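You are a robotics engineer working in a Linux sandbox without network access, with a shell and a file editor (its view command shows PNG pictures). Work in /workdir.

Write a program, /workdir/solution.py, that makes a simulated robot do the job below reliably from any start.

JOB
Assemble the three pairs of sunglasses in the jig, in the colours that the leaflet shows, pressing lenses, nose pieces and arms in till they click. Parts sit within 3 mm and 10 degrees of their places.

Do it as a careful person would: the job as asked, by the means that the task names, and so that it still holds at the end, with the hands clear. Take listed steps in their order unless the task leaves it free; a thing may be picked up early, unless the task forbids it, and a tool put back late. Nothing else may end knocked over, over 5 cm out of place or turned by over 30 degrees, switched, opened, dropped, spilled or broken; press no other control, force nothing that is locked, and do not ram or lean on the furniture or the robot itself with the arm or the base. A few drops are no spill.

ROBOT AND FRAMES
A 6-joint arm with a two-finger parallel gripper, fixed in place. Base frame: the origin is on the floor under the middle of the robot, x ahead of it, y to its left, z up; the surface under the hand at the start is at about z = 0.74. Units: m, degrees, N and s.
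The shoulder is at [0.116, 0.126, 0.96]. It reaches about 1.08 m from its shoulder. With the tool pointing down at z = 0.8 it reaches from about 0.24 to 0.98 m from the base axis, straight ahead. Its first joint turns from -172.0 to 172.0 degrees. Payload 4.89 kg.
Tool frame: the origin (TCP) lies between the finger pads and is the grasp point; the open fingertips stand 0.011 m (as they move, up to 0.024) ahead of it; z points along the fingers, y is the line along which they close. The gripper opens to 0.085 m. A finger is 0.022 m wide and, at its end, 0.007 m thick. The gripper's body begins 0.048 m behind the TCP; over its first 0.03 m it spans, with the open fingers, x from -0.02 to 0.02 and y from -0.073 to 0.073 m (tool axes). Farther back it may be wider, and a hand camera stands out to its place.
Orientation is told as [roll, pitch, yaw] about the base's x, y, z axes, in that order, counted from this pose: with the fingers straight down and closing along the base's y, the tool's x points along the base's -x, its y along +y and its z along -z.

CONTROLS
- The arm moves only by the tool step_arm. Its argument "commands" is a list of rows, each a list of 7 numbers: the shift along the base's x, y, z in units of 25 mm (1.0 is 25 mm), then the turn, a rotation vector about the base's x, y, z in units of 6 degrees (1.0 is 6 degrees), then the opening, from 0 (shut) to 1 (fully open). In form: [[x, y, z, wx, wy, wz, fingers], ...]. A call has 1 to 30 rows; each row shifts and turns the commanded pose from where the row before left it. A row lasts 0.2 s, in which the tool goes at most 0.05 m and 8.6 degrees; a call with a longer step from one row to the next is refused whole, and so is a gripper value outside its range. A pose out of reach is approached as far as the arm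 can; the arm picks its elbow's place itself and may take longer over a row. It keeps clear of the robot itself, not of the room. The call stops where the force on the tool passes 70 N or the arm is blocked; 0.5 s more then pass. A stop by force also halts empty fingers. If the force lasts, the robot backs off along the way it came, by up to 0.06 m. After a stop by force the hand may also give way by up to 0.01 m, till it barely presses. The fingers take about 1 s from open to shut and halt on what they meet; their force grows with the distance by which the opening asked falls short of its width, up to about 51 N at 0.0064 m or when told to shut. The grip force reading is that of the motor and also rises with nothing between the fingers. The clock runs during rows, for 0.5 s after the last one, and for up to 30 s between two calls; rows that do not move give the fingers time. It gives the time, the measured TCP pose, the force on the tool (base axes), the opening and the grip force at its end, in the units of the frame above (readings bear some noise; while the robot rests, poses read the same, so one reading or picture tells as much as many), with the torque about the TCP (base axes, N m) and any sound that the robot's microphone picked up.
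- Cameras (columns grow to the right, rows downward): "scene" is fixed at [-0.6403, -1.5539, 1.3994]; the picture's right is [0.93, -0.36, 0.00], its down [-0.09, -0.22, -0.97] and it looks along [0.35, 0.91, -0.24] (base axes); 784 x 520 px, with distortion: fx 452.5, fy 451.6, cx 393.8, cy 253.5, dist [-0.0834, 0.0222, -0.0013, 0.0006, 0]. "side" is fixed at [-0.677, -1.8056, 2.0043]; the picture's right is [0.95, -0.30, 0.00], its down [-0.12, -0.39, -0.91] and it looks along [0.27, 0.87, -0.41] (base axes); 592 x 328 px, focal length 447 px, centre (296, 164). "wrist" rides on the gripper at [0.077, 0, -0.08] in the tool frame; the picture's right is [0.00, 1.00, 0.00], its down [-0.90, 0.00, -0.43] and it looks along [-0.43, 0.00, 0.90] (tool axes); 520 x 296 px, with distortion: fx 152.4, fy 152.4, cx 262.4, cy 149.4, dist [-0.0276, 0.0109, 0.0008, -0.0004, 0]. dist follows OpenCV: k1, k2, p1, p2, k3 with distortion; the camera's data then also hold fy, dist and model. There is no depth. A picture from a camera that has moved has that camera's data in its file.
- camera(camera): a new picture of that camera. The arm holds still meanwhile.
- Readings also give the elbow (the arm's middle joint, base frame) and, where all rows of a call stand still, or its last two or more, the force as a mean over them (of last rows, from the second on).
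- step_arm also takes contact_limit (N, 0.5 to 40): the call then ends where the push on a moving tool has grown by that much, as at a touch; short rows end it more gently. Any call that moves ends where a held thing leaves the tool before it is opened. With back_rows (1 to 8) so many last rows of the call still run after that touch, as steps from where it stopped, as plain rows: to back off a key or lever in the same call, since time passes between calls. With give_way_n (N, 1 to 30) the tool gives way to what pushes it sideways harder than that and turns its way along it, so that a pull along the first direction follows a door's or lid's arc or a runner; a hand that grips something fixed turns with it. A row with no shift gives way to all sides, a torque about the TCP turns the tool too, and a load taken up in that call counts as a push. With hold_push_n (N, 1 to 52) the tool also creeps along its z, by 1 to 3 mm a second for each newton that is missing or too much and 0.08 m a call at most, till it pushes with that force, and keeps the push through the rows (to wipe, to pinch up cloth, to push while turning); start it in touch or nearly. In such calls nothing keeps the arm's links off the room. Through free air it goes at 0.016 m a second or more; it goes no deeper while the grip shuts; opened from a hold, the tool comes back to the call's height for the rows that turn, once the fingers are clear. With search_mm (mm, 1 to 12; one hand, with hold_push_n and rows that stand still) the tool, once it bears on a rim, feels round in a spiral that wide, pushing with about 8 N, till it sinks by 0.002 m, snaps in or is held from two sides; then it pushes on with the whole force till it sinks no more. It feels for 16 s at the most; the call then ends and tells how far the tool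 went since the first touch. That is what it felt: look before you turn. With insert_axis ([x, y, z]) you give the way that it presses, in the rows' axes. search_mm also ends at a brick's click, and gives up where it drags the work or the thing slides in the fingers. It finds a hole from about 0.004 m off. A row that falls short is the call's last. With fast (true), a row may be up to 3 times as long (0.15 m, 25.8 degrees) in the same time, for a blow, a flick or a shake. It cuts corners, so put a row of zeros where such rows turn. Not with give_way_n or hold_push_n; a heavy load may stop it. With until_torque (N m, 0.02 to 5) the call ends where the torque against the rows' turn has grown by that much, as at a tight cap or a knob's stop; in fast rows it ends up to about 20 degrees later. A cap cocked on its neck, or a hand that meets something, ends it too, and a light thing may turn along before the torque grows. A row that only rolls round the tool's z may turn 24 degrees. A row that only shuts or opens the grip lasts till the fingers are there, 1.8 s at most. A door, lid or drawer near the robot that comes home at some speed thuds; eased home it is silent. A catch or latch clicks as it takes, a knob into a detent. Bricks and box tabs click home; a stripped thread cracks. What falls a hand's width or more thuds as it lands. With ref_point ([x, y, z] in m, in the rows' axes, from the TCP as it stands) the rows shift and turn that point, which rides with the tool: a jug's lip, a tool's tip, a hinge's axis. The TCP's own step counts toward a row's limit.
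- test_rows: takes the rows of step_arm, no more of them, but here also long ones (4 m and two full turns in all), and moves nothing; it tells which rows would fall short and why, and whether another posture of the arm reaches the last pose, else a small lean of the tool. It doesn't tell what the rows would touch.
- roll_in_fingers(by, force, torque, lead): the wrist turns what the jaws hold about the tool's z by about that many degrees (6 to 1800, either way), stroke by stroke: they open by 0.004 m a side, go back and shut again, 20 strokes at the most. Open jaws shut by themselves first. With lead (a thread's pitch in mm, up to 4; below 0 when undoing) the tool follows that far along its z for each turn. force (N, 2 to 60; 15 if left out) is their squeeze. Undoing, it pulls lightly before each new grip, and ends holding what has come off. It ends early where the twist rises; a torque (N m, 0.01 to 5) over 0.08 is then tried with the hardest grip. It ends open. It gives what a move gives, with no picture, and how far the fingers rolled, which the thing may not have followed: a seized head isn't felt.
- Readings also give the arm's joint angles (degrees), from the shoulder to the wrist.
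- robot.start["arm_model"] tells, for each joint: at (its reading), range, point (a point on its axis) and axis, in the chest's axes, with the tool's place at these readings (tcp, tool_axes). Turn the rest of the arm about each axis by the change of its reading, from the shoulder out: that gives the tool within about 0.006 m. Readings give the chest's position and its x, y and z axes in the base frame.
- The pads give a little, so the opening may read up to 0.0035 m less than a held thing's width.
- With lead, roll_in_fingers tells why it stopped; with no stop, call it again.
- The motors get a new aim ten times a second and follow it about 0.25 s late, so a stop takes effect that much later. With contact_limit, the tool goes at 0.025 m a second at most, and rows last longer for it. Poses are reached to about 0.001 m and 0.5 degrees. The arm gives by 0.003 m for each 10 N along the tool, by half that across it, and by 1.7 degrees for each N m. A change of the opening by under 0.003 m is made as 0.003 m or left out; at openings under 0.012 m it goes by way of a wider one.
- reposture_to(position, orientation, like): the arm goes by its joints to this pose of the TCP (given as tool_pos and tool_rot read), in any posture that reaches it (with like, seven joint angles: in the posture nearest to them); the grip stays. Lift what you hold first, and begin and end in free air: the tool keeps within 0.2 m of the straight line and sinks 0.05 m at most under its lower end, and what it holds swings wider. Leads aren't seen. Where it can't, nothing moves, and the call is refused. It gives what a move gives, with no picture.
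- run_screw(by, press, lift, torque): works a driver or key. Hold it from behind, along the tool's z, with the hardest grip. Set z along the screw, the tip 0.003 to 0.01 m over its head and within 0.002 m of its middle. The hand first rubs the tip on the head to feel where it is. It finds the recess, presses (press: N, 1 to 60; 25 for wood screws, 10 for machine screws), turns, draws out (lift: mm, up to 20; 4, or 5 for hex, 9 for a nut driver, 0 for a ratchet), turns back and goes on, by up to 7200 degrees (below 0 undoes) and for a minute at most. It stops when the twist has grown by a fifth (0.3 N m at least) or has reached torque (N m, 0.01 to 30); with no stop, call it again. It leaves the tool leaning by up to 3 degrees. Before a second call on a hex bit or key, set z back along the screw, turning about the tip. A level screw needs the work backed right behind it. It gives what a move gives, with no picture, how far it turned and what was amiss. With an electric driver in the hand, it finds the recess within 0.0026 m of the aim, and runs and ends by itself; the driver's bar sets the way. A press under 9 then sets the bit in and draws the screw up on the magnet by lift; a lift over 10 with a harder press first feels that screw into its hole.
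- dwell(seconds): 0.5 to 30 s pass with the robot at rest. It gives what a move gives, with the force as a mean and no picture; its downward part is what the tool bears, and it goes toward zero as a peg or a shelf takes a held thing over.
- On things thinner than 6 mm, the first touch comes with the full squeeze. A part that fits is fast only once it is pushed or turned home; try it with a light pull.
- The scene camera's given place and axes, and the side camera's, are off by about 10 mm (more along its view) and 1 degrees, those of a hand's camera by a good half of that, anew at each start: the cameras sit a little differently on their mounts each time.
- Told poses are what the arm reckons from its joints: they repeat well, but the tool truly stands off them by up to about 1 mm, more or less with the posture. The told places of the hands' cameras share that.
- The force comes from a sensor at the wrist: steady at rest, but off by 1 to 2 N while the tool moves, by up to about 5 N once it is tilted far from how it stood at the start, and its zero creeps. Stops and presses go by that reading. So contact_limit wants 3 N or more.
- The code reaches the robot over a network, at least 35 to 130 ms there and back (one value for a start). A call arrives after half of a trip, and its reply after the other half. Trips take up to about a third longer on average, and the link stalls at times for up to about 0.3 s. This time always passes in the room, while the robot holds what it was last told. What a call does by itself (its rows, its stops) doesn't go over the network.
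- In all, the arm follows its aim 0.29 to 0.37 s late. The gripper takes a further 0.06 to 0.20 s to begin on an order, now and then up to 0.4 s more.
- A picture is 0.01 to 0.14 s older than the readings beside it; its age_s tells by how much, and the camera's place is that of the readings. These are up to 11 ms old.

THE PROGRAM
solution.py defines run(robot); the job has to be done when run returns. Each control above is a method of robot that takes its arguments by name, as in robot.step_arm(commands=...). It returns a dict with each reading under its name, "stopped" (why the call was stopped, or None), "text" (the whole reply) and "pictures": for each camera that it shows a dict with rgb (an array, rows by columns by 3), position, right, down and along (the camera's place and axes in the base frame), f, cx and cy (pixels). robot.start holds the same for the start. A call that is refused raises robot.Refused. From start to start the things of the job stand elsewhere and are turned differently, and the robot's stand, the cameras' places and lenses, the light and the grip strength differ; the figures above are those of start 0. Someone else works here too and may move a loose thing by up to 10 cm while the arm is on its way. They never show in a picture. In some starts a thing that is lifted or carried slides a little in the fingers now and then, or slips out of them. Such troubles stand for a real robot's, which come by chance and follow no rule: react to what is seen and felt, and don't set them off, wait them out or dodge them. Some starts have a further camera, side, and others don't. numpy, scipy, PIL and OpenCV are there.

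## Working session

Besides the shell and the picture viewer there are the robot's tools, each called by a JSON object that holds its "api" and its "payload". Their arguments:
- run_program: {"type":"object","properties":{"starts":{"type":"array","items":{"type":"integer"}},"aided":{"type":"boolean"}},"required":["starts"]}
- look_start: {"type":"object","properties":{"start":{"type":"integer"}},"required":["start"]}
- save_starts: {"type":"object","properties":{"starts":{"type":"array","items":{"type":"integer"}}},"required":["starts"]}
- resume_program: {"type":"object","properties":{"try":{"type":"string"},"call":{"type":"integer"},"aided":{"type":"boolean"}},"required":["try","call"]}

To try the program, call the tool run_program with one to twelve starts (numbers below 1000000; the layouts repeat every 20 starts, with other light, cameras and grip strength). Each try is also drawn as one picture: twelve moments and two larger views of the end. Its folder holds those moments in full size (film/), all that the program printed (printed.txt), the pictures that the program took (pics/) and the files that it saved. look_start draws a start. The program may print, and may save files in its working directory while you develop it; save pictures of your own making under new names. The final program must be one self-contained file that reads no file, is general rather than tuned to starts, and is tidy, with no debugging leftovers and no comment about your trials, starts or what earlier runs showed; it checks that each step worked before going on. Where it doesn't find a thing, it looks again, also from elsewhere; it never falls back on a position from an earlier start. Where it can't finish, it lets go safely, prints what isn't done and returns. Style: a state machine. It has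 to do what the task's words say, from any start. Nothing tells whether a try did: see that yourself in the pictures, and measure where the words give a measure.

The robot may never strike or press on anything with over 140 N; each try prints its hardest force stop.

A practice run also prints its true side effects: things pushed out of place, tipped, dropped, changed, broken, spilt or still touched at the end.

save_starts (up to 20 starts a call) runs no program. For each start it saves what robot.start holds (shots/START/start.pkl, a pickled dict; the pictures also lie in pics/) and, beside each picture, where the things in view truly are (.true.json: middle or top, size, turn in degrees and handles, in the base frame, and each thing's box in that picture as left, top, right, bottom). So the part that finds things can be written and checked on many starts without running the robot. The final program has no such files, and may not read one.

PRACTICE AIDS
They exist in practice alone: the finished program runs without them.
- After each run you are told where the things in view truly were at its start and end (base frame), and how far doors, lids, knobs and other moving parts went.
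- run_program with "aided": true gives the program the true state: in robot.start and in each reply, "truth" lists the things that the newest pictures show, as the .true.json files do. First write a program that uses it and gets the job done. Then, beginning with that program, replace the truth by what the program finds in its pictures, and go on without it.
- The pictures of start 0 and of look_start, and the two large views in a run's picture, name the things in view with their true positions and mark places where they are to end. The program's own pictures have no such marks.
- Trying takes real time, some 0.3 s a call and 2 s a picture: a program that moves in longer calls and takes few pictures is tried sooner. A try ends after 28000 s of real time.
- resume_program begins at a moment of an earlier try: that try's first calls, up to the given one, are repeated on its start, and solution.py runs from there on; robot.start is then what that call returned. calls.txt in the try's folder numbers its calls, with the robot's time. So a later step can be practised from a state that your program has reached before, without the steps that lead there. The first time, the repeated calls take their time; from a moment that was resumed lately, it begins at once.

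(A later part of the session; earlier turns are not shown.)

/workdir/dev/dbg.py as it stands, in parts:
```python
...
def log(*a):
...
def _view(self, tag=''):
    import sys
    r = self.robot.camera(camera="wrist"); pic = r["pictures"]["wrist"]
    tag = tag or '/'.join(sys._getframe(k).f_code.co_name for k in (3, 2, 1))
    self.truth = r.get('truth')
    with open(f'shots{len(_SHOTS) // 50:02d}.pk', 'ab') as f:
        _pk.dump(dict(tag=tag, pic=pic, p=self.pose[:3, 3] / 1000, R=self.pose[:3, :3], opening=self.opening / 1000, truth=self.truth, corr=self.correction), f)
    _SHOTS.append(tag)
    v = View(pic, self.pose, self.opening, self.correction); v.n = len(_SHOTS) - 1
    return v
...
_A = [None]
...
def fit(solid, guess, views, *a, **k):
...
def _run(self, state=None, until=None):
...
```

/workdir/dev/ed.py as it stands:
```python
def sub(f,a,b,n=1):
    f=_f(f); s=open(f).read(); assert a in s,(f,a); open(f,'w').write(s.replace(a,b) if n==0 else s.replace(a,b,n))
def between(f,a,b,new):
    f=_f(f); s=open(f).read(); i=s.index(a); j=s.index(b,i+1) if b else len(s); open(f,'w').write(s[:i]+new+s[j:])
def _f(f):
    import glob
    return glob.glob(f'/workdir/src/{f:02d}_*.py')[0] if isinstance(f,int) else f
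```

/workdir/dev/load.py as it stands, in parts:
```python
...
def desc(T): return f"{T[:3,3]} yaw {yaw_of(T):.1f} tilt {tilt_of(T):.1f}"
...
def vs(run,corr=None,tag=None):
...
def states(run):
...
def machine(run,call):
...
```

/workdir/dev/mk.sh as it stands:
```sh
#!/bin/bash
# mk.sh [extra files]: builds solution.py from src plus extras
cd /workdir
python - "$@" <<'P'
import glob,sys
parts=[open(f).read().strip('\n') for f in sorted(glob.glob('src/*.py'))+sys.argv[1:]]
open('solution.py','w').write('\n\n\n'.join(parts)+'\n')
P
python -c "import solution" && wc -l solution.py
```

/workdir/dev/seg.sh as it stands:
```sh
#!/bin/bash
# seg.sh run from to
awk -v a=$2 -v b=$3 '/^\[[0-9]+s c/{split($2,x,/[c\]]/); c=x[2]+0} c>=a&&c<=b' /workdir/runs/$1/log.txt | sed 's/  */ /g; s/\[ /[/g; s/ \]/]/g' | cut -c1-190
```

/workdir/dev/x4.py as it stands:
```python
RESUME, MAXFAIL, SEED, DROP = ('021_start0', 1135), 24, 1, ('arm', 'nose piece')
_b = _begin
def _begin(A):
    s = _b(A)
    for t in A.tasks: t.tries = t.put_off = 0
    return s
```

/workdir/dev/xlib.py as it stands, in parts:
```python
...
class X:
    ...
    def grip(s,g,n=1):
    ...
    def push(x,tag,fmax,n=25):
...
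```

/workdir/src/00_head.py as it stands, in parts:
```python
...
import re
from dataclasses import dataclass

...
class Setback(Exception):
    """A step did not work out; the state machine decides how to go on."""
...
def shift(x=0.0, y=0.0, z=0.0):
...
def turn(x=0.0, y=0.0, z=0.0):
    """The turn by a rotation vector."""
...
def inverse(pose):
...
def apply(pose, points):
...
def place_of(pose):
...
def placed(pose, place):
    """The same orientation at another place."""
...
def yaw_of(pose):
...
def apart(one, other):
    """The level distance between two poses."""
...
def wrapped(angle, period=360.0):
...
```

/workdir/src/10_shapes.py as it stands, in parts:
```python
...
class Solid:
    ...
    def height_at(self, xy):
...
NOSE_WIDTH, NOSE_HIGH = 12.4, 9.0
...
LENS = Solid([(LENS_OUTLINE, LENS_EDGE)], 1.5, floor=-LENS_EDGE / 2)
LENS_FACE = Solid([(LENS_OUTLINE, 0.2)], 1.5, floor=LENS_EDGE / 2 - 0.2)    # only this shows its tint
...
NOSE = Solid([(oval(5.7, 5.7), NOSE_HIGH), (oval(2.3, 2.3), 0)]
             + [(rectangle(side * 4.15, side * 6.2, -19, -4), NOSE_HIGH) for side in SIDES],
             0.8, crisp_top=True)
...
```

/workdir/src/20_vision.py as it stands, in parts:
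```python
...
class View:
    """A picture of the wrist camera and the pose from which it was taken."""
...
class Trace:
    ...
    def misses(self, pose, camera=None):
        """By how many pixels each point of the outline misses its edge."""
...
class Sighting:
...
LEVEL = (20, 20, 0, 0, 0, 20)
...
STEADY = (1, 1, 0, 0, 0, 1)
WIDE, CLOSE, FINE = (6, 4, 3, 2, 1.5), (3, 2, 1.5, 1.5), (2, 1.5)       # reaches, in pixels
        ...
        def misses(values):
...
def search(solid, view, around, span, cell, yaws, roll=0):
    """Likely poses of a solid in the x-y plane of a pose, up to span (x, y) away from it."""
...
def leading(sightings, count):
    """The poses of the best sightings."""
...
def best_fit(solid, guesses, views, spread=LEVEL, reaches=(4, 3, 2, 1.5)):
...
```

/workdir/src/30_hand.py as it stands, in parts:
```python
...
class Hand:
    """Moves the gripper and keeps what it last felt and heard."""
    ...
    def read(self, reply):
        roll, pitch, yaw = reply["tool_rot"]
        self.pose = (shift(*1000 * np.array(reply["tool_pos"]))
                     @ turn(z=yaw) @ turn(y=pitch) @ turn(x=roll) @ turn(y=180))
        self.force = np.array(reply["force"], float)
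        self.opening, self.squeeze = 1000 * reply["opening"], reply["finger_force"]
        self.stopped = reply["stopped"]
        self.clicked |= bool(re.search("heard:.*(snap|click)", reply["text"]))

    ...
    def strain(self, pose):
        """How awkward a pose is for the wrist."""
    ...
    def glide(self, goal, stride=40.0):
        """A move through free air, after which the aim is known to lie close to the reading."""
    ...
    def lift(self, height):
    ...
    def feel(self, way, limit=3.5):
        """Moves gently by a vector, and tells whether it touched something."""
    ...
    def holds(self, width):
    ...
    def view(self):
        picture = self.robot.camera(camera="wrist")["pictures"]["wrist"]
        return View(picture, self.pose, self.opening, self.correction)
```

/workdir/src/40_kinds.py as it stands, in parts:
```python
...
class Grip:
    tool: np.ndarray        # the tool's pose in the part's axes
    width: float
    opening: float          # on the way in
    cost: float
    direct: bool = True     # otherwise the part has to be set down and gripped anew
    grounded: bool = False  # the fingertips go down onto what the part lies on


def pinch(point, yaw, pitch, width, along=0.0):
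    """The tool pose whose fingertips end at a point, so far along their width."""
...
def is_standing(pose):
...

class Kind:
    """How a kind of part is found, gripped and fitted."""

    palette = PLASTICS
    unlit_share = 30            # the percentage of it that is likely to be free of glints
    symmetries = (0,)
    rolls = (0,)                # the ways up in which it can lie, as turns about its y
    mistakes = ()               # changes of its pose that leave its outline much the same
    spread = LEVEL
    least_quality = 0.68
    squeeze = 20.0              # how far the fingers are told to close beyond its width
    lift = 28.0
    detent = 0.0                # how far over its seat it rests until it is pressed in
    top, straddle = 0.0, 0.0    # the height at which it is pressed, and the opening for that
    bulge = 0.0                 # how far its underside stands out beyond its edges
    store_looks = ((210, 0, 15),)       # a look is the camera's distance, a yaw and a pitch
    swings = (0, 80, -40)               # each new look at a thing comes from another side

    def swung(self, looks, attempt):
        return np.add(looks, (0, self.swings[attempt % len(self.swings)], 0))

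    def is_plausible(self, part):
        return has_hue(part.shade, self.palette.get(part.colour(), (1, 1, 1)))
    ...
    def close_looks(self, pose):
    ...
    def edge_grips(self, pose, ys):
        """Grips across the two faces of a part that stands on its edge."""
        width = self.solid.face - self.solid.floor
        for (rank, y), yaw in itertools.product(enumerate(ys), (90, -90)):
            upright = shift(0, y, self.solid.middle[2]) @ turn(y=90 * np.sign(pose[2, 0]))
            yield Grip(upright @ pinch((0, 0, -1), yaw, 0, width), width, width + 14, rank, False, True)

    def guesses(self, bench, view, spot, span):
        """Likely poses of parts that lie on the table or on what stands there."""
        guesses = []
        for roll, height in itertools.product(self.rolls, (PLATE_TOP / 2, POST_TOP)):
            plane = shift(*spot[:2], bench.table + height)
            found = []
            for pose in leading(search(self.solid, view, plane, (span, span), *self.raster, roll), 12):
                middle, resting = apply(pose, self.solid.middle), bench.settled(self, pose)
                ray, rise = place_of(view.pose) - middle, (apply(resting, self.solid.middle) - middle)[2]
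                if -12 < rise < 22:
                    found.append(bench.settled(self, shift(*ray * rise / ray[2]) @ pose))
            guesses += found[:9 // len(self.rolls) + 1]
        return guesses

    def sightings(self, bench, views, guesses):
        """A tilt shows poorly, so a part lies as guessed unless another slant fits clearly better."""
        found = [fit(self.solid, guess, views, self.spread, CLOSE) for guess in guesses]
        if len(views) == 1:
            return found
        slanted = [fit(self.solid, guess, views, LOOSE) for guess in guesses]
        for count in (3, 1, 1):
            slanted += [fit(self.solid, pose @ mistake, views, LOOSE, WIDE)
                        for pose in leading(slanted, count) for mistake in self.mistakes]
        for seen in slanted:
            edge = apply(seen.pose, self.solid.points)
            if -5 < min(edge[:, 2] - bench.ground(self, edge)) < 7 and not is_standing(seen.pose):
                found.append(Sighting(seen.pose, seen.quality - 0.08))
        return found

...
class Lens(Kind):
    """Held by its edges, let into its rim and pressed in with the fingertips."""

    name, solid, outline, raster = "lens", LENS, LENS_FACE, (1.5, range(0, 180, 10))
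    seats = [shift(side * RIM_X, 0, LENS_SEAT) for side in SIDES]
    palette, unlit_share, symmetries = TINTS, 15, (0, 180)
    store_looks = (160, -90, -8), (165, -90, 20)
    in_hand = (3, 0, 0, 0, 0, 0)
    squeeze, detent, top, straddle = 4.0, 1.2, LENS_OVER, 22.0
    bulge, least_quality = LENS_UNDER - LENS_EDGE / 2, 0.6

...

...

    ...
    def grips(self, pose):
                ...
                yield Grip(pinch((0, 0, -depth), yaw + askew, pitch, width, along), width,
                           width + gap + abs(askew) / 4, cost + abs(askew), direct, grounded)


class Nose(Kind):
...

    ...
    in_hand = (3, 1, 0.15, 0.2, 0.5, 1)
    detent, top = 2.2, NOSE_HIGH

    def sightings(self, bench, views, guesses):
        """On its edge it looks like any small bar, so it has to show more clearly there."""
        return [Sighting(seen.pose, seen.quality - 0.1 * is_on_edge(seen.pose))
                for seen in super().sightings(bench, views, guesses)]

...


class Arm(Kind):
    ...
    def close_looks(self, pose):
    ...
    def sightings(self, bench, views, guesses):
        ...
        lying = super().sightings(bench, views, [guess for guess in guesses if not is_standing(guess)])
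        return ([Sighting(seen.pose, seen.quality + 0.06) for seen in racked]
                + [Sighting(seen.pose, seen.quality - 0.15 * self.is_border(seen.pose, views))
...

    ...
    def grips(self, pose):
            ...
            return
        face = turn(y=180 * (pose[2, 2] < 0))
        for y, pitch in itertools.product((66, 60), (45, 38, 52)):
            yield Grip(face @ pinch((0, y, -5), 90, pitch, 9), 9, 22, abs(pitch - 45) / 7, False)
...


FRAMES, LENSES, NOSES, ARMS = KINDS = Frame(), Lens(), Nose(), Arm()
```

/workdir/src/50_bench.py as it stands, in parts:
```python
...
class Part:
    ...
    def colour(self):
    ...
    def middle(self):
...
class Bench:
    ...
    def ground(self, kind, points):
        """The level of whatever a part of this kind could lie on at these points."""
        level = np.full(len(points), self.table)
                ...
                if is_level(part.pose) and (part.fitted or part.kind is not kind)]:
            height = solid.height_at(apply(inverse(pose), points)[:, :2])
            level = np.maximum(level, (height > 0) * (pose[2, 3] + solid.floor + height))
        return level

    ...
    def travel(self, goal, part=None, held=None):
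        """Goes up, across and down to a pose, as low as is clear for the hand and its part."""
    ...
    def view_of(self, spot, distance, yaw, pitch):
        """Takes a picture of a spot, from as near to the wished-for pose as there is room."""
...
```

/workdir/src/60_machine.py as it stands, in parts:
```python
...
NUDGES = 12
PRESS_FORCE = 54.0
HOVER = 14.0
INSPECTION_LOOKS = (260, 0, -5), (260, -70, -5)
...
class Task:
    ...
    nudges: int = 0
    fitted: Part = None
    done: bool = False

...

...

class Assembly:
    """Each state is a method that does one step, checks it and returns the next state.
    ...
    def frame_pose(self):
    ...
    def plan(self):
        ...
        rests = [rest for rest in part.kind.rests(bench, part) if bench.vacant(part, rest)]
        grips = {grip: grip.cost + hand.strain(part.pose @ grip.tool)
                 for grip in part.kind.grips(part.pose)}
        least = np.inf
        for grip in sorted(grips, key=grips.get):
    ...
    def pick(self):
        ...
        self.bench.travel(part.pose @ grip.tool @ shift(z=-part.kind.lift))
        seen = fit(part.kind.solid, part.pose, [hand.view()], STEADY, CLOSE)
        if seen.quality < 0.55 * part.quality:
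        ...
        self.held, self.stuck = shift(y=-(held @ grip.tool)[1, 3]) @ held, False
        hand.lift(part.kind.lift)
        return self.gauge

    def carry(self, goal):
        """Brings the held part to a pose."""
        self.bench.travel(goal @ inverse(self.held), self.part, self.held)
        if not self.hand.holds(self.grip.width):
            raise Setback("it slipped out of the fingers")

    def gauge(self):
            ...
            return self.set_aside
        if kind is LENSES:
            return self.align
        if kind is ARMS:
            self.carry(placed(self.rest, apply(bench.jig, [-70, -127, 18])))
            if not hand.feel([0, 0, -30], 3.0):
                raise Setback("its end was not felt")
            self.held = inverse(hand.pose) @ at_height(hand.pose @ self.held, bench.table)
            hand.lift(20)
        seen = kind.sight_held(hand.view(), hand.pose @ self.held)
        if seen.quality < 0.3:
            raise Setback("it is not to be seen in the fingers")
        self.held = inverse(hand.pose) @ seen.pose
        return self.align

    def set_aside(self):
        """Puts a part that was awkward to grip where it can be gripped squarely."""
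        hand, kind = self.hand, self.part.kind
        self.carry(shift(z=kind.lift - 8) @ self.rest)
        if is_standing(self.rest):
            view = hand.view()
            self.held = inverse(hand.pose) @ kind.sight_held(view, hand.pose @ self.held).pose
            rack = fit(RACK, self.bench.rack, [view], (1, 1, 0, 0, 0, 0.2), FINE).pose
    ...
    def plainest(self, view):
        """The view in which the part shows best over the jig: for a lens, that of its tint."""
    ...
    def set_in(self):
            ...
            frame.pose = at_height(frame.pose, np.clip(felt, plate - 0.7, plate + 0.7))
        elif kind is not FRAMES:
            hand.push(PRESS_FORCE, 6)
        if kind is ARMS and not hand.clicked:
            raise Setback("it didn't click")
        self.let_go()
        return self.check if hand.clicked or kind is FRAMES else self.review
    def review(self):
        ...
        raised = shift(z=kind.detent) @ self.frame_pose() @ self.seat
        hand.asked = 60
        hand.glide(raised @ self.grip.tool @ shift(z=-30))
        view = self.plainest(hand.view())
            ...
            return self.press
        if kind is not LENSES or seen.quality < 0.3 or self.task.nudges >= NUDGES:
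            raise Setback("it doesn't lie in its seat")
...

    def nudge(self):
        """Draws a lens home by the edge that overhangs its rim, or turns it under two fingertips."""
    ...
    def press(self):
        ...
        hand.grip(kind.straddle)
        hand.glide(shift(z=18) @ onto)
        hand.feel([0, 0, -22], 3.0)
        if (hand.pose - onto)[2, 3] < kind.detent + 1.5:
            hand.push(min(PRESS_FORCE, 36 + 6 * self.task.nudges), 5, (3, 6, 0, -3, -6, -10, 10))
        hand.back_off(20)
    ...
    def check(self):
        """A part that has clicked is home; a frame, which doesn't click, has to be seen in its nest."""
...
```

```bash
cd /workdir; cat > dev/t.py <<'P'
from ed import *
# sounds
sub(30,'''        self.clicked |= bool(re.search("heard:.*(snap|click)", reply["text"]))''',
'''        for sound in re.findall("snap|click|pop", " ".join(re.findall("heard:.*", reply["text"]))):
            self.clicked = sound != "pop"       # what pops has come off again''')
# ground
sub(50,'''        """The level of whatever a part of this kind could lie on at these points."""''',
'''        """The level of what a part of this kind could lie on at these points; brinks don't count."""''')
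sub(50,'''            height = solid.height_at(apply(inverse(pose), points)[:, :2])
''','''            xy = apply(inverse(pose), points)[:, :2]
            height = solid.height_at(xy + 1.5 * np.sign(xy))
''')
# grips
sub(0,'from dataclasses import dataclass','from dataclasses import dataclass, field')
sub(40,'''    grounded: bool = False  # the fingertips go down onto what the part lies on
''','''    grounded: bool = False  # the fingertips go down onto what the part lies on
    twist: tuple = (0, 0, 0)    # how the jaws turn the part as they shut on it
''')
sub(40,'''class Kind:''','''def roll_of(pose):
    """The turn about its own y that would bring a part's z uppermost."""
    return np.degrees(np.arctan2(pose[2, 0], pose[2, 2]))


class Kind:''')
between(40,'''        width = self.solid.face - self.solid.floor
''','''    def guesses(self, bench''','''        width, roll = self.solid.face - self.solid.floor, roll_of(pose)
        for (rank, y), yaw in itertools.product(enumerate(ys), (90, -90)):
            tool = shift(0, y, self.solid.middle[2]) @ turn(y=roll) @ pinch((0, 0, -1), yaw, 0, width)
            yield Grip(tool, width, width + 14, rank, False, True, (0, wrapped(roll, 90), 0))

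''')
sub(40,'''width + gap + abs(askew) / 4, cost + abs(askew), direct, grounded)''','''width + gap + abs(askew) / 4, cost + abs(askew), direct, grounded, (0, 0, askew))''')
between(40,'''        face = turn(y=180 * (pose[2, 2] < 0))
        for y, pitch''','''

FRAMES, LENSES''','''        face, twist = turn(y=roll_of(pose)), (0, wrapped(roll_of(pose), 90), 0)
        for y, pitch in itertools.product((66, 60), (45, 38, 52)):
            yield Grip(face @ pinch((0, y, -5), 90, pitch, 9), 9, 22, abs(pitch - 45) / 7,
                       False, False, twist)
        for y, yaw, gap in itertools.product((62, 48, 76, 34, 90, 20), (90, -90), (14, 6)):
            width = np.interp(y, (8.5, 100), (12, 7.2))
            yield Grip(face @ pinch((0, y, -1), yaw, 0, width), width, width + gap,
                       abs(y - 62) / 7 + (14 - gap) / 2, False, True, twist)
''')
sub(40,'''        return ([Sighting(seen.pose, seen.quality + 0.06) for seen in racked]''','''        return ([Sighting(seen.pose, seen.quality + 0.2) for seen in racked]''')
sub(40,'''    def sightings(self, bench, views, guesses):
        racked =''','''    def sightings(self, bench, views, guesses):
        """A racked one shows poorly, but there is nothing to mistake it for."""
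        racked =''')
sub(40,'''seen.quality - 0.1 * is_on_edge''','''seen.quality - 0.15 * is_on_edge''')
sub(40,'''    detent, top = 2.2, NOSE_HIGH
''','''    detent, top, least_quality = 2.2, NOSE_HIGH, 0.62
''')
sub(40,'''    bulge = 0.0                 # how''','''    twists = ()                 # the turns that help it in under the fingertips
    bulge = 0.0                 # how''')
sub(40,'''    bulge, least_quality = LENS''','''    twists = 3, 6, 0, -3, -6, -10, 10
    bulge, least_quality = LENS''')
# machine
sub(60,'''    fitted: Part = None
''','''    misses: list = field(default_factory=list)      # the grips that have not got hold of it
    fitted: Part = None
''')
sub(60,'''        grips = {grip: grip.cost + hand.strain(part.pose @ grip.tool)
''','''        grips = {grip: grip.cost + hand.strain(part.pose @ grip.tool)
                 + sum(2.5 for miss in task.misses if apart(miss.tool, grip.tool) < 3)
''')
between(60,'''        seen = fit(part.kind.solid, part.pose, [hand.view()], STEADY, CLOSE)''','''        hand.lift(part.kind.lift)
        return self.gauge''','''        if not is_standing(part.pose):
            seen = fit(part.kind.solid, part.pose, [hand.view()], STEADY, CLOSE)
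            if seen.quality < 0.55 * part.quality:
                raise Setback("it is no longer where it was")
            part.pose = seen.pose
        take = part.pose @ grip.tool
        self.task.misses.append(grip)
        hand.asked = grip.opening
        hand.glide(take @ shift(z=14 - part.kind.lift))
        touched = hand.feel((take @ shift(z=6.0 * grip.grounded) - hand.aim)[:3, 3], 4.0)
        if touched and (inverse(take) @ hand.pose)[2, 3] < -1.8:
            raise Setback("the fingers met something on the way in")
        hand.grip(grip.width - part.kind.squeeze)
        if not hand.holds(grip.width):
            raise Setback("the fingers missed it")
        self.task.misses.pop()
        held = inverse(hand.pose) @ part.pose
        self.held = shift(y=-(held @ grip.tool)[1, 3]) @ held @ turn(*grip.twist)
        self.stuck = False
''')
sub(60,'''        if seen.quality < 0.3:
            raise Setback("it is not to be seen in the fingers")
        self.held = inverse(hand.pose) @ seen.pose
        return self.align''','''        if seen.quality > 0.3:
            self.held = inverse(hand.pose) @ seen.pose
        return self.align''')
sub(60,'''        elif kind is not FRAMES:
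            hand.push(PRESS_FORCE, 6)
        if kind is ARMS and not hand.clicked:
            raise Setback("it didn't click")
''','''        elif kind is NOSES:
            hand.push(SLIDING_FORCE, miss[2] + 0.6)
        elif kind is ARMS:
            hand.push(PRESS_FORCE, 6)
            if not hand.clicked:
                raise Setback("it didn't click")
''')
sub(60,'''HOVER = 14.0''','''SLIDING_FORCE = 21.0        # a nose piece that is pushed harder slides in the fingers
HOVER = 14.0''')
between(60,'''        hand.asked = 60
        hand.glide(raised''','''    def nudge(self):''','''        if kind is LENSES:
            hand.asked = 60
            hand.glide(raised @ self.grip.tool @ shift(z=-30))
            view = self.plainest(hand.view())
            guesses = [raised] + leading(search(LENS_FACE, view, raised, (25, 25), *kind.raster), 2)
            seen = best_fit(LENS_FACE, guesses, [view], LEVEL, WIDE)
        else:
            views = [self.bench.view_of(place_of(raised), *look) for look in kind.close_looks(raised)]
            guesses = [raised @ turn(z=yaw) for yaw in range(-36, 37, 6)]
            seen = best_fit(NOSE, guesses, views, (1, 1, 1, 1, 1, 5), FINE)
        askew = wrapped(yaw_of(seen.pose) - yaw_of(raised), 360 / len(kind.symmetries))
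        part.pose = placed(raised @ turn(z=askew), place_of(seen.pose))
        if seen.quality < 0.3:
            raise Setback("it is not to be seen in its seat")
        if apart(part.pose, raised) < 3 and abs(askew) < kind.most_askew and not self.stuck:
            return self.press
        if kind is not LENSES or self.task.nudges >= NUDGES:
            raise Setback("it doesn't lie in its seat")
        return self.nudge

''')
sub(40,'''    twists = ()   ''','''    most_askew = 6.0            # how far it may be turned in its seat before it is pressed
    twists = ()   ''')
sub(40,'''    twists = 3, 6, 0, -3, -6, -10, 10''','''    most_askew, twists = 10.0, (3, 6, 0, -3, -6, -10, 10)''')
sub(60,'''5, (3, 6, 0, -3, -6, -10, 10))''','''5, kind.twists)''')
sub(60,'''        hand.glide(shift(z=18) @ onto)''','''        self.bench.travel(shift(z=18) @ onto)''')
P
PYTHONPATH=$PYTHONPATH:dev python dev/t.py && dev/mk.sh dev/dbg.py; grep -h "fit <listcomp>\|fit review" runs/030*/log.txt | head -3; cat > dev/t.py <<'P'
from load import *
A=machine('030_start11',678); V=vs('030_start11')
kind=A.part.kind; raised=shift(z=kind.detent)@A.frame_pose()@A.seat
for y in range(-36,37,12):
    s=fit(NOSE,raised@turn(z=y),V[140:143],(1,1,1,1,1,5),FINE); print(y,round(s.quality,2),desc(s.pose))
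# lens review qualities
for run in ('030_start13','030_start11','030_start9'):
  V=vs(run); St=states(run); L=open(f'runs/{run}/log.txt').read()
  for m in re.finditer(r'c(\d+)\] review \w+ lens.*\n(?:.*\n)*?   lies #(\d+)',L):
    A=machine(run,int(m[1])); kind=LENSES; raised=shift(z=kind.detent)@A.frame_pose()@A.seat; view=A.plainest(V[int(m[2])])
    guesses = [raised] + leading(search(LENS_FACE, view, raised, (25, 25), *kind.raster), 2)
    print(A.part.colour(),round(best_fit(LENS_FACE, guesses, [view], LEVEL, WIDE).quality,2),end='; ')
  print(); del V
P
python dev/t.py
```

```text
1935 solution.py
-36 0.58 [ 529.98 -169.6   756.75] yaw -128.3 tilt 0.5
-24 0.62 [ 530.04 -169.62  756.74] yaw -115.3 tilt 0.4
-12 0.65 [ 529.93 -169.42  756.72] yaw -101.5 tilt 0.1
0 0.82 [ 530.12 -169.57  756.48] yaw -90.2 tilt 1.3
12 0.6 [ 530.07 -169.5   756.55] yaw -80.8 tilt 0.9
24 0.6 [ 530.01 -169.63  756.71] yaw -68.4 tilt 0.6
36 0.56 [ 530.02 -169.62  756.85] yaw -54.3 tilt 0.6
blue 0.62; green 0.92; brown 0.88; green 0.9; blue 0.75; brown 0.93; 
brown 0.91; blue 0.5; brown 0.92; green 0.89; green 0.86; blue 0.48; 
green 0.9; green 0.89; blue 0.88; brown 0.69; blue 0.87; brown 0.94; 
```

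```bash
cd /workdir; cat > dev/t.py <<'P'
from ed import *
sub(60,'''        if seen.quality < 0.3:
            raise Setback("it is not to be seen in its seat")
''','')
sub(60,'''        if kind is not LENSES or self.task.nudges >= NUDGES:''','''        if kind is not LENSES or seen.quality < 0.3 or self.task.nudges >= NUDGES:''')
sub(30,'''        picture = self.robot.camera(camera="wrist")["pictures"]["wrist"]
        return View(picture, self.pose, self.opening, self.correction)''','''        reply = self.robot.camera(camera="wrist")
        self.read(reply)
        return View(reply["pictures"]["wrist"], self.pose, self.opening, self.correction)''')
sub('dev/dbg.py','''pic = r["pictures"]["wrist"]
''','''pic = r["pictures"]["wrist"]; self.read(r)
''')
sub(60,'''        self.bench.travel(goal @ inverse(self.held), self.part, self.held)
        if not self.hand.holds(self.grip.width):
            raise Setback("it slipped out of the fingers")
''','''        self.make_sure_it_is_held()
        self.bench.travel(goal @ inverse(self.held), self.part, self.held)
        self.make_sure_it_is_held()

    def make_sure_it_is_held(self):
        if not self.hand.holds(self.grip.width):
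            raise Setback("it slipped out of the fingers")
''')
P
PYTHONPATH=$PYTHONPATH:dev python dev/t.py; cat > dev/x5.py <<'P'
RESUME = ('030_start11', 615)
def _run5(A):
    _run(A, until=['check']); A.hand.view('end')
Assembly.run = _run5
_r0 = _restore
def _restore(A, *a):
    _r0(A, *a); return A.check() 
P
dev/mk.sh dev/dbg.py dev/x5.py
```

```text
1947 solution.py
```

{"api": "resume_program", "payload": {"try": "030_start11", "call": 615, "aided": true}}

```text
start 11: the program crashed; ended at 867 s after 3 calls; force stops 1, the hardest at 70 N; side effects: none; picture: runs/031_start11/film.png
truly, at the start (base frame, m): black frame middle [0.563, 0.101, 0.747], turned 165.0 degrees; red frame middle [0.552, 0.269, 0.747], turned -53.0 degrees; white frame middle [0.737, -0.027, 0.747], turned -161.0 degrees; green lens middle [0.515, -0.373, 0.763], turned -90.0 degrees; green lens middle [0.6, -0.437, 0.763], turned -90.0 degrees; brown lens middle [0.511, -0.444, 0.763], turned -93.0 degrees; brown lens middle [0.68, -0.362, 0.763], turned -84.0 degrees; blue lens middle [0.619, -0.361, 0.758], turned -85.0 degrees; blue lens middle [0.678, -0.445, 0.763], turned -91.0 degrees; nose piece middle [0.492, 0.021, 0.745], turned 149.0 degrees; nose piece middle [0.422, -0.099, 0.745], turned 65.0 degrees; black arm middle [0.66, -0.561, 0.814], turned 0.0 degrees; black arm middle [0.54, -0.561, 0.814], turned 0.0 degrees; red arm middle [0.5, -0.561, 0.814], turned 0.0 degrees; red arm middle [0.62, -0.561, 0.814], turned 0.0 degrees; white arm middle [0.58, -0.561, 0.814], turned 0.0 degrees
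truly, at the end (base frame, m): black frame middle [0.691, -0.169, 0.757], turned -90.0 degrees; red frame middle [0.605, -0.169, 0.757], turned -89.0 degrees; white frame middle [0.52, -0.17, 0.757], turned -90.0 degrees; green lens middle [0.691, -0.203, 0.754], turned -89.0 degrees; brown lens middle [0.605, -0.135, 0.754], turned -90.0 degrees; brown lens middle [0.605, -0.203, 0.754], turned -91.0 degrees; blue lens middle [0.52, -0.204, 0.754], turned -88.0 degrees; blue lens middle [0.52, -0.136, 0.754], turned -91.0 degrees; nose piece middle [0.608, -0.169, 0.76], turned -90.0 degrees; nose piece middle [0.422, -0.099, 0.745], turned 65.0 degrees; black arm middle [0.66, -0.561, 0.814], turned 0.0 degrees; black arm middle [0.54, -0.561, 0.814], turned 0.0 degrees; red arm middle [0.5, -0.561, 0.814], turned 0.0 degrees; red arm middle [0.62, -0.561, 0.814], turned 0.0 degrees; white arm middle [0.58, -0.561, 0.814], turned 0.0 degrees; white arm middle [0.7, -0.561, 0.814], turned 0.0 degrees
Traceback (most recent call last):
  File "solution.py", line 1818, in run
    Assembly(robot).run()
    ~~~~~~~~~~~~~~~~~~~^^
  File "solution.py", line 1943, in _run5
    _run(A, until=['check']); A.hand.view('end')
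    ~~~~^^^^^^^^^^^^^^^^^^^^
  File "solution.py", line 1919, in _run
    was = state; state = state()
                         ~~~~~^^
  File "solution.py", line 1492, in locate
    seen = self.task.candidates(self.bench.look_again(likely, self.task.tries))
                                ~~~~~~~~~~~~~~~~~~~~~^^^^^^^^^^^^^^^^^^^^^^^^^
  File "solution.py", line 1291, in look_again
    return self.look_for(part.kind, part.middle(), 24, looks, earlier=[part])
           ~~~~~~~~~~~~~^^^^^^^^^^^^^^^^^^^^^^^^^^^^^^^^^^^^^^^^^^^^^^^^^^^^^
  File "solution.py", line 1861, in g
    r = f(self, *a, **k); after(self, r, *a); return r
  File "solution.py", line 1273, in look_for
    views = [self.view_of(spot, *look) for look in looks]
             ~~~~~~~~~~~~^^^^^^^^^^^^^
  File "solution.py", line 1244, in view_of
    return self.hand.view()
           ~~~~~~~~~~~~~~^^
  File "solution.py", line 1833, in _view
    r = self.robot.camera(camera="wrist"); pic = r["pictures"]["wrist"]; self.read(r)
                                                                         ~~~~~~~~~^^^
  File "solution.py", line 1861, in g
    r = f(self, *a, **k); after(self, r, *a); return r
  File "solution.py", line 660, in read
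    roll, pitch, yaw = reply["tool_rot"]
                       ~~~~~^^^^^^^^^^^^
KeyError: 'tool_rot'
```

```bash
cd /workdir; cat > dev/t.py <<'P'
from ed import *
sub(30,'''        for sound in re.findall("snap|click|pop", " ".join(re.findall("heard:.*", reply["text"]))):
            self.clicked = sound != "pop"       # what pops has come off again''',
'''        self.listen(reply)

    def listen(self, reply):
        """A part is home once it has clicked, unless it has popped off again."""
        for sound in re.findall("snap|click|pop", " ".join(re.findall("heard:.*", reply["text"]))):
            self.clicked = sound != "pop"''')
sub(30,'''        self.read(reply)
        return View''','''        self.listen(reply)
        return View''')
sub('dev/dbg.py','''self.read(r)
''','''self.listen(r); 'heard' in r['text'] and log('   !! camera', re.findall("heard:.*", r["text"]))
''')
sub(60,'''            self.held = inverse(hand.pose) @ seen.pose
        return self.align''','''            self.held = inverse(hand.pose) @ seen.pose
        else:
            hand.grip(hand.asked)
        return self.align''')
P
PYTHONPATH=$PYTHONPATH:dev python dev/t.py; dev/mk.sh dev/dbg.py dev/x5.py
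```

```text
1953 solution.py
```

{"api": "resume_program", "payload": {"try": "030_start11", "call": 615, "aided": true}}

```text
start 11: the program ran to its end; ended at 943 s after 57 calls; force stops 0; side effects: none; picture: runs/032_start11/film.png
truly, at the start (base frame, m): black frame middle [0.563, 0.101, 0.747], turned 165.0 degrees; red frame middle [0.552, 0.269, 0.747], turned -53.0 degrees; white frame middle [0.737, -0.027, 0.747], turned -161.0 degrees; green lens middle [0.515, -0.373, 0.763], turned -90.0 degrees; green lens middle [0.6, -0.437, 0.763], turned -90.0 degrees; brown lens middle [0.511, -0.444, 0.763], turned -93.0 degrees; brown lens middle [0.68, -0.362, 0.763], turned -84.0 degrees; blue lens middle [0.619, -0.361, 0.758], turned -85.0 degrees; blue lens middle [0.678, -0.445, 0.763], turned -91.0 degrees; nose piece middle [0.492, 0.021, 0.745], turned 149.0 degrees; nose piece middle [0.422, -0.099, 0.745], turned 65.0 degrees; black arm middle [0.66, -0.561, 0.814], turned 0.0 degrees; black arm middle [0.54, -0.561, 0.814], turned 0.0 degrees; red arm middle [0.5, -0.561, 0.814], turned 0.0 degrees; red arm middle [0.62, -0.561, 0.814], turned 0.0 degrees; white arm middle [0.58, -0.561, 0.814], turned 0.0 degrees
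truly, at the end (base frame, m): black frame middle [0.691, -0.169, 0.757], turned -90.0 degrees; red frame middle [0.605, -0.169, 0.757], turned -89.0 degrees; white frame middle [0.519, -0.169, 0.757], turned -90.0 degrees; green lens middle [0.691, -0.203, 0.754], turned -89.0 degrees; brown lens middle [0.605, -0.135, 0.754], turned -90.0 degrees; brown lens middle [0.605, -0.203, 0.754], turned -91.0 degrees; blue lens middle [0.519, -0.203, 0.754], turned -88.0 degrees; blue lens middle [0.519, -0.135, 0.754], turned -91.0 degrees; nose piece middle [0.522, -0.17, 0.76], turned -88.0 degrees; nose piece middle [0.694, -0.169, 0.76], turned -91.0 degrees; black arm middle [0.66, -0.561, 0.814], turned 0.0 degrees; black arm middle [0.54, -0.561, 0.814], turned 0.0 degrees; red arm middle [0.5, -0.561, 0.814], turned 0.0 degrees; red arm middle [0.62, -0.561, 0.814], turned 0.0 degrees; white arm middle [0.58, -0.561, 0.814], turned 0.0 degrees; white arm middle [0.7, -0.561, 0.814], turned 0.0 degrees
```

```bash
cd /workdir; dev/seg.sh 032_start11 0 2000 | tail -32 | cut -c1-150
```

```text
[864s c615] choose nose piece of pair 2
[864s c615] locate nose piece of pair 1
 look #2 nose piece [421.4 -98.4 744.7] 24 
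 [4.1 4.1 3.6] q0.88 [415.5 -95.5 740.] y64.8 t0.3 | true-est [0.2 -0.5 0.5] y65.0 t0
[874s c624] plan nose piece of pair 1
 grip [-0. -4. 27.] y-90.0 t0.0 12.4 23.4 2.8 True False take [419.1 -97.1 767.] y-25.2 t0.3
[874s c624] pick nose piece of pair 1
 fit pick nose #3 q0.92 [415.5 -95.8 740.] y64.7 t0.3 d[0. -0.2 0.] r[-0. -0. -0.1] | true-est [0.2 -0.3 0.5] y65.0 t0
 feel False [420.2 -96.8 768.] y-25.2 t0.6 [0.3 0.1 0.8] miss [-109.7 72. -10.9]
 grip 0.0 -> 12.3 43.3N [420.2 -96.9 768.] y-25.2 t0.6 [0.2 -0.1 0.8]
[887s c631] gauge nose piece of pair 1
 fit sight_held nose #4 q0.80 [414.9 -93.8 767.7] y65.4 t0.3 d[-0. 0.6 -0.] r[0. 0. 0.7] | true-est [0.7 -1.3 -0.3] y65.0 t0
[887s c632] align nose piece of pair 1
 fit align frame #5 q0.42 [518.6 -169.2 750.5] y-88.9 t0.0 d[-1.3 -0.1 0.] r[0. 0. 0.7] | true-est [1.4 -0.8 0.] y-90.0 t0
[894s c635] set_in nose piece of pair 1
 feel True [524.2 -169.2 784.2] y-179.7 t0.5 [0.4 0. 0.7] miss [0.6 -0.6 1.1]
 push (5, 12) None [523.9 -169. 784.2] y-179.7 t0.5 peak [1.1 -0.5 5.9] miss [0.3 -0.4 1.1] 
 push (21.0, np.float64(1.7497659976917022)) None [523.7 -169. 783.6] y-179.7 t0.4 peak [0.1 0.5 21.8] miss [0.2 -0.4 0.6] 
[909s c649] review nose piece of pair 1
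 lies #8 [0.2 -0.4] 1.7 | true-est [0.2 -0.2 1.] y-87.0 t4
[924s c658] press nose piece of pair 1
 grip 0.0 -> 0.0 35.2N [539.9 -187.7 806.6] y-60.1 t19.7 [-0.5 0.5 0.9]
 feel True [529.3 -168.5 788.9] y0.8 t0.3 [0.7 -0.2 1.1] miss [0.7 0.4 10.]
 !! heard: snap [529.1 -168.8 787.4] y0.8 t0.7 [-0.3 1.5 29.7] 0.0
 push (36, 5, ()) None [529.2 -168.8 787.6] y0.8 t0.3 peak [-0.3 1.5 29.7] miss [0.6 0.1 8.7] 
```

```bash
cd /workdir; cat > dev/drop.py <<'P'
# drops a carried part at a random moment, at most once for each task
MAXFAIL, MAXT = 40, 7000
_rng = []; _dropped = set(); _rows = Hand.rows_along
def _rows2(self, poses):
    rows, A = _rows(self, poses), _A[0]
    if not _rng: _rng.append(np.random.default_rng(int(abs(self.pose[:3, 3]).sum() * 10) + SEED))
    names = [_sys._getframe(k).f_code.co_name for k in range(1, 7)]
    if 'carry' in names and A.task not in _dropped and A.grip.direct and apart(poses[0], poses[-1]) > 60:
        _dropped.add(A.task)
        if _rng[0].random() < DROP.get(A.task.kind.name, 0):
            k = max(0, int(_rng[0].integers(len(rows))) - 1); log('   DROP', k, len(rows), desc(poses[k]))
            for r in rows[k:]: r[6] = (self.opening + 9) / 85
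            self.cut = poses[min(k + 3, len(poses) - 1)]
            return rows[:k + 3]
    return rows
Hand.rows_along = _rows2
_glide = Hand.glide
def _glide2(self, goal, stride=40.0):
    self.cut = None; _glide(self, goal, stride)
    if self.cut is not None:
        self.aim = self.cut; self.asked = self.opening; raise Setback('DROPPED')
Hand.glide = _glide2
P
echo "SEED, DROP = 1, {'lens': 0.45, 'frame': 0.25, 'nose piece': 0.25, 'arm': 0.05}" > dev/x4.py; dev/mk.sh dev/dbg.py dev/x4.py dev/drop.py; rm -f runs/030_start{8,10}/shots*.pk
```

```text
1971 solution.py
```

{"api": "run_program", "payload": {"starts": [14,15,16,17], "aided": true}}

```text
start 14: the program crashed; ended at 870 s after 590 calls; force stops 1, the hardest at 70 N; side effects: ws red lens1 is still touched; picture: runs/033_start14/film.png
truly, at the start (base frame, m): black frame middle [0.586, 0.478, 0.747], turned -155.0 degrees; red frame middle [0.828, 0.279, 0.747], turned -18.0 degrees; white frame middle [0.593, 0.145, 0.747], turned 76.0 degrees; green lens middle [0.615, -0.223, 0.763], turned -90.0 degrees; green lens middle [0.675, -0.299, 0.757], turned -89.0 degrees; brown lens middle [0.615, -0.288, 0.763], turned -90.0 degrees; brown lens middle [0.778, -0.214, 0.763], turned -87.0 degrees; blue lens middle [0.695, -0.223, 0.763], turned -80.0 degrees; blue lens middle [0.753, -0.297, 0.749], turned -86.0 degrees; nose piece middle [0.543, 0.362, 0.745], turned 107.0 degrees; nose piece middle [0.513, 0.072, 0.745], turned 82.0 degrees; black arm middle [0.76, -0.411, 0.814], turned 0.0 degrees; black arm middle [0.64, -0.411, 0.814], turned 0.0 degrees; red arm middle [0.6, -0.411, 0.814], turned 0.0 degrees; red arm middle [0.72, -0.411, 0.814], turned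 0.0 degrees; white arm middle [0.68, -0.411, 0.814], turned 0.0 degrees
truly, at the end (base frame, m): black frame middle [0.79, -0.02, 0.757], turned -90.0 degrees; red frame middle [0.705, -0.02, 0.757], turned -90.0 degrees; white frame middle [0.62, -0.02, 0.757], turned -90.0 degrees; green lens middle [0.79, 0.014, 0.754], turned -90.0 degrees; green lens middle [0.675, -0.299, 0.757], turned -89.0 degrees; brown lens middle [0.705, 0.014, 0.754], turned -88.0 degrees; brown lens middle [0.733, -0.16, 0.741], turned 118.0 degrees; blue lens middle [0.621, -0.054, 0.754], turned -88.0 degrees; blue lens middle [0.745, -0.292, 0.749], turned -97.0 degrees; black arm middle [0.76, -0.411, 0.814], turned 0.0 degrees; black arm middle [0.64, -0.411, 0.814], turned 0.0 degrees; red arm middle [0.6, -0.411, 0.814], turned 0.0 degrees; red arm middle [0.72, -0.411, 0.814], turned 0.0 degrees; white arm middle [0.68, -0.411, 0.814], turned 0.0 degrees; white arm middle [0.8, -0.411, 0.814], turned 0.0 degrees; sunglasses leaflet middle [1.049, -0.05, 0.873], turned -89.0 degrees
320s align white frame of pair 1: DROPPED
508s set_aside blue lens of pair 1: it slipped out of the fingers
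blue lens of pair 1: there is no room to grip it
827s align brown lens of pair 2: DROPPED
870s pick brown lens of pair 2: the fingers missed it
Traceback (most recent call last):
  File "solution.py", line 1824, in run
    Assembly(robot).run()
    ~~~~~~~~~~~~~~~~~~~^^
  File "solution.py", line 1923, in _run
    t0 = _time.process_time(); log(f"[{self.hand.t:.0f}s c{self.robot.n}] {state.__name__} {self.task or ''}"); _dump(self, state)
                                                                                                                ~~~~~^^^^^^^^^^^^^
  File "solution.py", line 1902, in _dump
    with open('states.pk', 'ab') as f: _pk.dump(d, f)
                                       ~~~~~~~~^^^^^^
_pickle.PicklingError: Can't pickle <class '<run_path>.Grip'>: import of module '<run_path>' failed

start 15: the program ran to its end; ended at 2162 s after 1512 calls; force stops 0; side effects: none; picture: runs/033_start15/film.png
truly, at the start (base frame, m): black frame middle [0.596, 0.123, 0.747], turned 178.0 degrees; red frame middle [0.642, 0.502, 0.747], turned -135.0 degrees; white frame middle [0.794, 0.223, 0.747], turned -109.0 degrees; green lens middle [0.515, -0.223, 0.763], turned -90.0 degrees; green lens middle [0.576, -0.297, 0.757], turned -90.0 degrees; brown lens middle [0.515, -0.297, 0.763], turned -80.0 degrees; brown lens middle [0.685, -0.223, 0.763], turned -90.0 degrees; blue lens middle [0.596, -0.219, 0.763], turned -96.0 degrees; blue lens middle [0.685, -0.288, 0.763], turned -90.0 degrees; nose piece middle [0.549, 0.271, 0.745], turned -28.0 degrees; nose piece middle [0.62, 0.32, 0.745], turned 114.0 degrees; nose piece middle [0.414, 0.173, 0.745], turned -158.0 degrees; black arm middle [0.66, -0.411, 0.814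], turned 0.0 degrees; black arm middle [0.54, -0.411, 0.814], turned 0.0 degrees; red arm middle [0.5, -0.411, 0.814], turned 0.0 degrees; red arm middle [0.62, -0.411, 0.814], turned 0.0 degrees
truly, at the end (base frame, m): 
300s align white frame of pair 1: DROPPED
362s align red frame of pair 2: DROPPED
615s align blue lens of pair 1: DROPPED
716s pick blue lens of pair 1: a move was stopped: stopped in row 2: the held thing left the tool; th
760s pick blue lens of pair 1: a move was stopped: stopped in row 2: the held thing left the tool; th
804s pick blue lens of pair 1: a move was stopped: stopped in row 2: the held thing left the tool; th
853s pick blue lens of pair 1: a move was stopped: stopped in row 2: the held thing left the tool; th
896s pick blue lens of pair 1: a move was stopped: stopped in row 2: the held thing left the tool; th
940s pick blue lens of pair 1: a move was stopped: stopped in row 2: the held thing left the tool; th
989s pick blue lens of pair 1: a move was stopped: stopped in row 2: the held thing left the tool; th
1033s pick blue lens of pair 1: a move was stopped: stopped in row 2: the held thing left the tool; th
1078s pick blue lens of pair 1: a move was stopped: stopped in row 2: the held thing left the tool; th
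1127s pick blue lens of pair 1: a move was stopped: stopped in row 2: the held thing left the tool; th
1171s pick blue lens of pair 1: a move was stopped: stopped in row 2: the held thing left the tool; th
1218s align brown lens of pair 2: DROPPED
1264s pick blue lens of pair 1: a move was stopped: stopped in row 2: the held thing left the tool; th
1313s pick blue lens of pair 1: a move was stopped: stopped in row 2: the held thing left the tool; th
1356s pick blue lens of pair 1: a move was stopped: stopped in row 2: the held thing left the tool; th
1400s pick blue lens of pair 1: a move was stopped: stopped in row 2: the held thing left the tool; th
1466s align green lens of pair 3: DROPPED
Not done: blue lens of pair 1

start 16: the program ran to its end; ended at 2430 s after 1626 calls; force stops 0; side effects: none; picture: runs/033_start16/film.png
truly, at the start (base frame, m): black frame middle [0.71, 0.105, 0.747], turned 92.0 degrees; red frame middle [0.629, 0.104, 0.747], turned -83.0 degrees; white frame middle [0.8, 0.279, 0.747], turned -131.0 degrees; green lens middle [0.615, -0.323, 0.763], turned -90.0 degrees; green lens middle [0.707, -0.395, 0.763], turned -77.0 degrees; brown lens middle [0.619, -0.398, 0.763], turned -90.0 degrees; brown lens middle [0.787, -0.319, 0.763], turned -95.0 degrees; blue lens middle [0.702, -0.312, 0.763], turned -97.0 degrees; blue lens middle [0.785, -0.391, 0.763], turned -94.0 degrees; nose piece middle [0.529, 0.103, 0.745], turned -63.0 degrees; nose piece middle [0.504, 0.178, 0.745], turned -31.0 degrees; nose piece middle [0.546, -0.1, 0.745], turned -117.0 degrees; black arm middle [0.76, -0.511, 0.814], turned 0.0 degrees; black arm middle [0.64, -0.511, 0.814], turned 0.0 degrees; red arm middle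 [0.6, -0.511, 0.814], turned 0.0 degrees; red arm middle [0.72, -0.511, 0.814], turned 0.0 degrees
truly, at the end (base frame, m): black frame middle [0.79, -0.121, 0.757], turned -89.0 degrees; red frame middle [0.705, -0.121, 0.757], turned -91.0 degrees; white frame middle [0.619, -0.121, 0.757], turned -90.0 degrees; green lens middle [0.789, -0.087, 0.754], turned -89.0 degrees; green lens middle [0.79, -0.155, 0.754], turned -87.0 degrees; brown lens middle [0.704, -0.155, 0.754], turned -89.0 degrees; brown lens middle [0.706, -0.087, 0.754], turned -91.0 degrees; blue lens middle [0.619, -0.155, 0.754], turned -91.0 degrees; blue lens middle [0.619, -0.087, 0.754], turned -90.0 degrees; nose piece middle [0.708, -0.121, 0.76], turned -91.0 degrees; nose piece middle [0.793, -0.121, 0.76], turned -89.0 degrees; nose piece middle [0.622, -0.121, 0.76], turned -90.0 degrees; black arm middle [0.791, -0.188, 0.823], turned -89.0 degrees; black arm middle [0.789, -0.054, 0.823], turned -90.0 degrees; red arm middle [0.706, -0.054, 0.823], turned -91.0 degrees; red arm middle [0.704, -0.188, 0.823], turned -91.0 degrees
475s align red frame of pair 2: DROPPED
1004s align blue lens of pair 1: DROPPED
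1099s locate green lens of pair 3: it is no longer where it was
1205s locate green lens of pair 3: it is no longer where it was
1318s locate brown lens of pair 2: it is no longer where it was
1372s align brown lens of pair 2: DROPPED
1556s align nose piece of pair 2: DROPPED
1665s align nose piece of pair 1: DROPPED
1912s gauge white arm of pair 1: DROPPED
1973s set_aside white arm of pair 1: it slipped out of the fingers
2147s pick red arm of pair 2: a move was stopped: stopped in row 4: the held thing left the tool; th
2225s gauge red arm of pair 2: a move was stopped: stopped in row 6: the held thing left the tool; th
All three pairs are assembled.

start 17: the program ran to its end; ended at 4861 s after 3768 calls; force stops 0; side effects: none; picture: runs/033_start17/film.png
truly, at the start (base frame, m): black frame middle [0.793, 0.077, 0.747], turned -40.0 degrees; red frame middle [0.612, 0.28, 0.747], turned -31.0 degrees; white frame middle [0.872, -0.184, 0.747], turned 77.0 degrees; green lens middle [0.61, -0.365, 0.763], turned -87.0 degrees; green lens middle [0.691, -0.449, 0.762], turned -88.0 degrees; brown lens middle [0.616, -0.436, 0.763], turned -83.0 degrees; brown lens middle [0.787, -0.369, 0.763], turned -90.0 degrees; blue lens middle [0.693, -0.361, 0.763], turned -96.0 degrees; blue lens middle [0.78, -0.447, 0.763], turned -83.0 degrees; nose piece middle [0.637, -0.006, 0.745], turned 75.0 degrees; black arm middle [0.76, -0.561, 0.814], turned 0.0 degrees; black arm middle [0.64, -0.561, 0.814], turned 0.0 degrees; red arm middle [0.6, -0.561, 0.814], turned 0.0 degrees; red arm middle [0.72, -0.561, 0.814], turned 0.0 degrees; white arm middle [0.68, -0.561, 0.814], turned 0.0 degrees; white arm middle [0.8, -0.561, 0.814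], turned 0.0 degrees
truly, at the end (base frame, m): black frame middle [0.79, -0.17, 0.757], turned -89.0 degrees; red frame middle [0.705, -0.17, 0.757], turned -90.0 degrees; white frame middle [0.786, -0.19, 0.762], turned 31.0 degrees; green lens middle [0.789, -0.136, 0.754], turned -89.0 degrees; green lens middle [0.786, -0.208, 0.762], turned -85.0 degrees; brown lens middle [0.704, -0.136, 0.754], turned -89.0 degrees; brown lens middle [0.705, -0.204, 0.754], turned -91.0 degrees; blue lens middle [0.693, -0.361, 0.763], turned -96.0 degrees; blue lens middle [0.78, -0.447, 0.763], turned -83.0 degrees; nose piece middle [0.79, -0.163, 0.765], turned -114.0 degrees; nose piece middle [0.637, -0.006, 0.745], turned 75.0 degrees; nose piece middle [0.707, -0.17, 0.76], turned -89.0 degrees; black arm middle [0.791, -0.237, 0.823], turned -90.0 degrees; black arm middle [0.789, -0.104, 0.823], turned -88.0 degrees; red arm middle [0.704, -0.104, 0.823], turned -89.0 degrees; red arm middle [0.705, -0.237, 0.823], turned -90.0 degrees
220s align black frame of pair 3: DROPPED
311s align red frame of pair 2: a move was stopped: stopped in row 12: the held thing left the tool; t
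440s align white frame of pair 1: DROPPED
white frame of pair 1: it is not to be found
white frame of pair 1: it is not to be found
white frame of pair 1: it is not to be found
1697s align green lens of pair 3: DROPPED
1851s align brown lens of pair 2: DROPPED
2354s review green lens of pair 3: it doesn't lie in its seat
2426s review green lens of pair 3: it doesn't lie in its seat
2461s set_aside green lens of pair 3: a move was stopped: stopped in row 8: the held thing left the tool; th
green lens of pair 3: there is no room to grip it
green lens of pair 3: there is no room to grip it
green lens of pair 3: there is no room to grip it
green lens of pair 3: there is no room to grip it
green lens of pair 3: there is no room to grip it
green lens of pair 3: there is no room to grip it
2721s review green lens of pair 3: it doesn't lie in its seat
2798s review green lens of pair 3: it doesn't lie in its seat
2824s pick green lens of pair 3: a move was stopped: stopped in row 2: the held thing left the tool; th
2966s set_in nose piece of pair 3: it doesn't go into its seat
3080s set_in nose piece of pair 3: it doesn't go into its seat
3191s set_in nose piece of pair 3: it doesn't go into its seat
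3303s set_in nose piece of pair 3: it doesn't go into its seat
3417s set_in nose piece of pair 3: it doesn't go into its seat
3528s set_in nose piece of pair 3: it doesn't go into its seat
3643s set_in nose piece of pair 3: it doesn't go into its seat
3753s set_in nose piece of pair 3: it doesn't go into its seat
3865s set_in nose piece of pair 3: it doesn't go into its seat
3976s set_in nose piece of pair 3: it doesn't go into its seat
4087s set_in nose piece of pair 3: it doesn't go into its seat
4196s set_in nose piece of pair 3: it doesn't go into its seat
4302s review nose piece of pair 3: it doesn't lie in its seat
4318s locate nose piece of pair 3: it is no longer where it was
4461s set_in nose piece of pair 3: it doesn't go into its seat
4572s set_in nose piece of pair 3: it doesn't go into its seat
Not done: white frame of pair 1, green lens of pair 3, blue lens of pair 1, blue lens of pair 1, nose piece of pair 3, nose piece of pair 1, white arm of pair 1, white arm of pair 1
```

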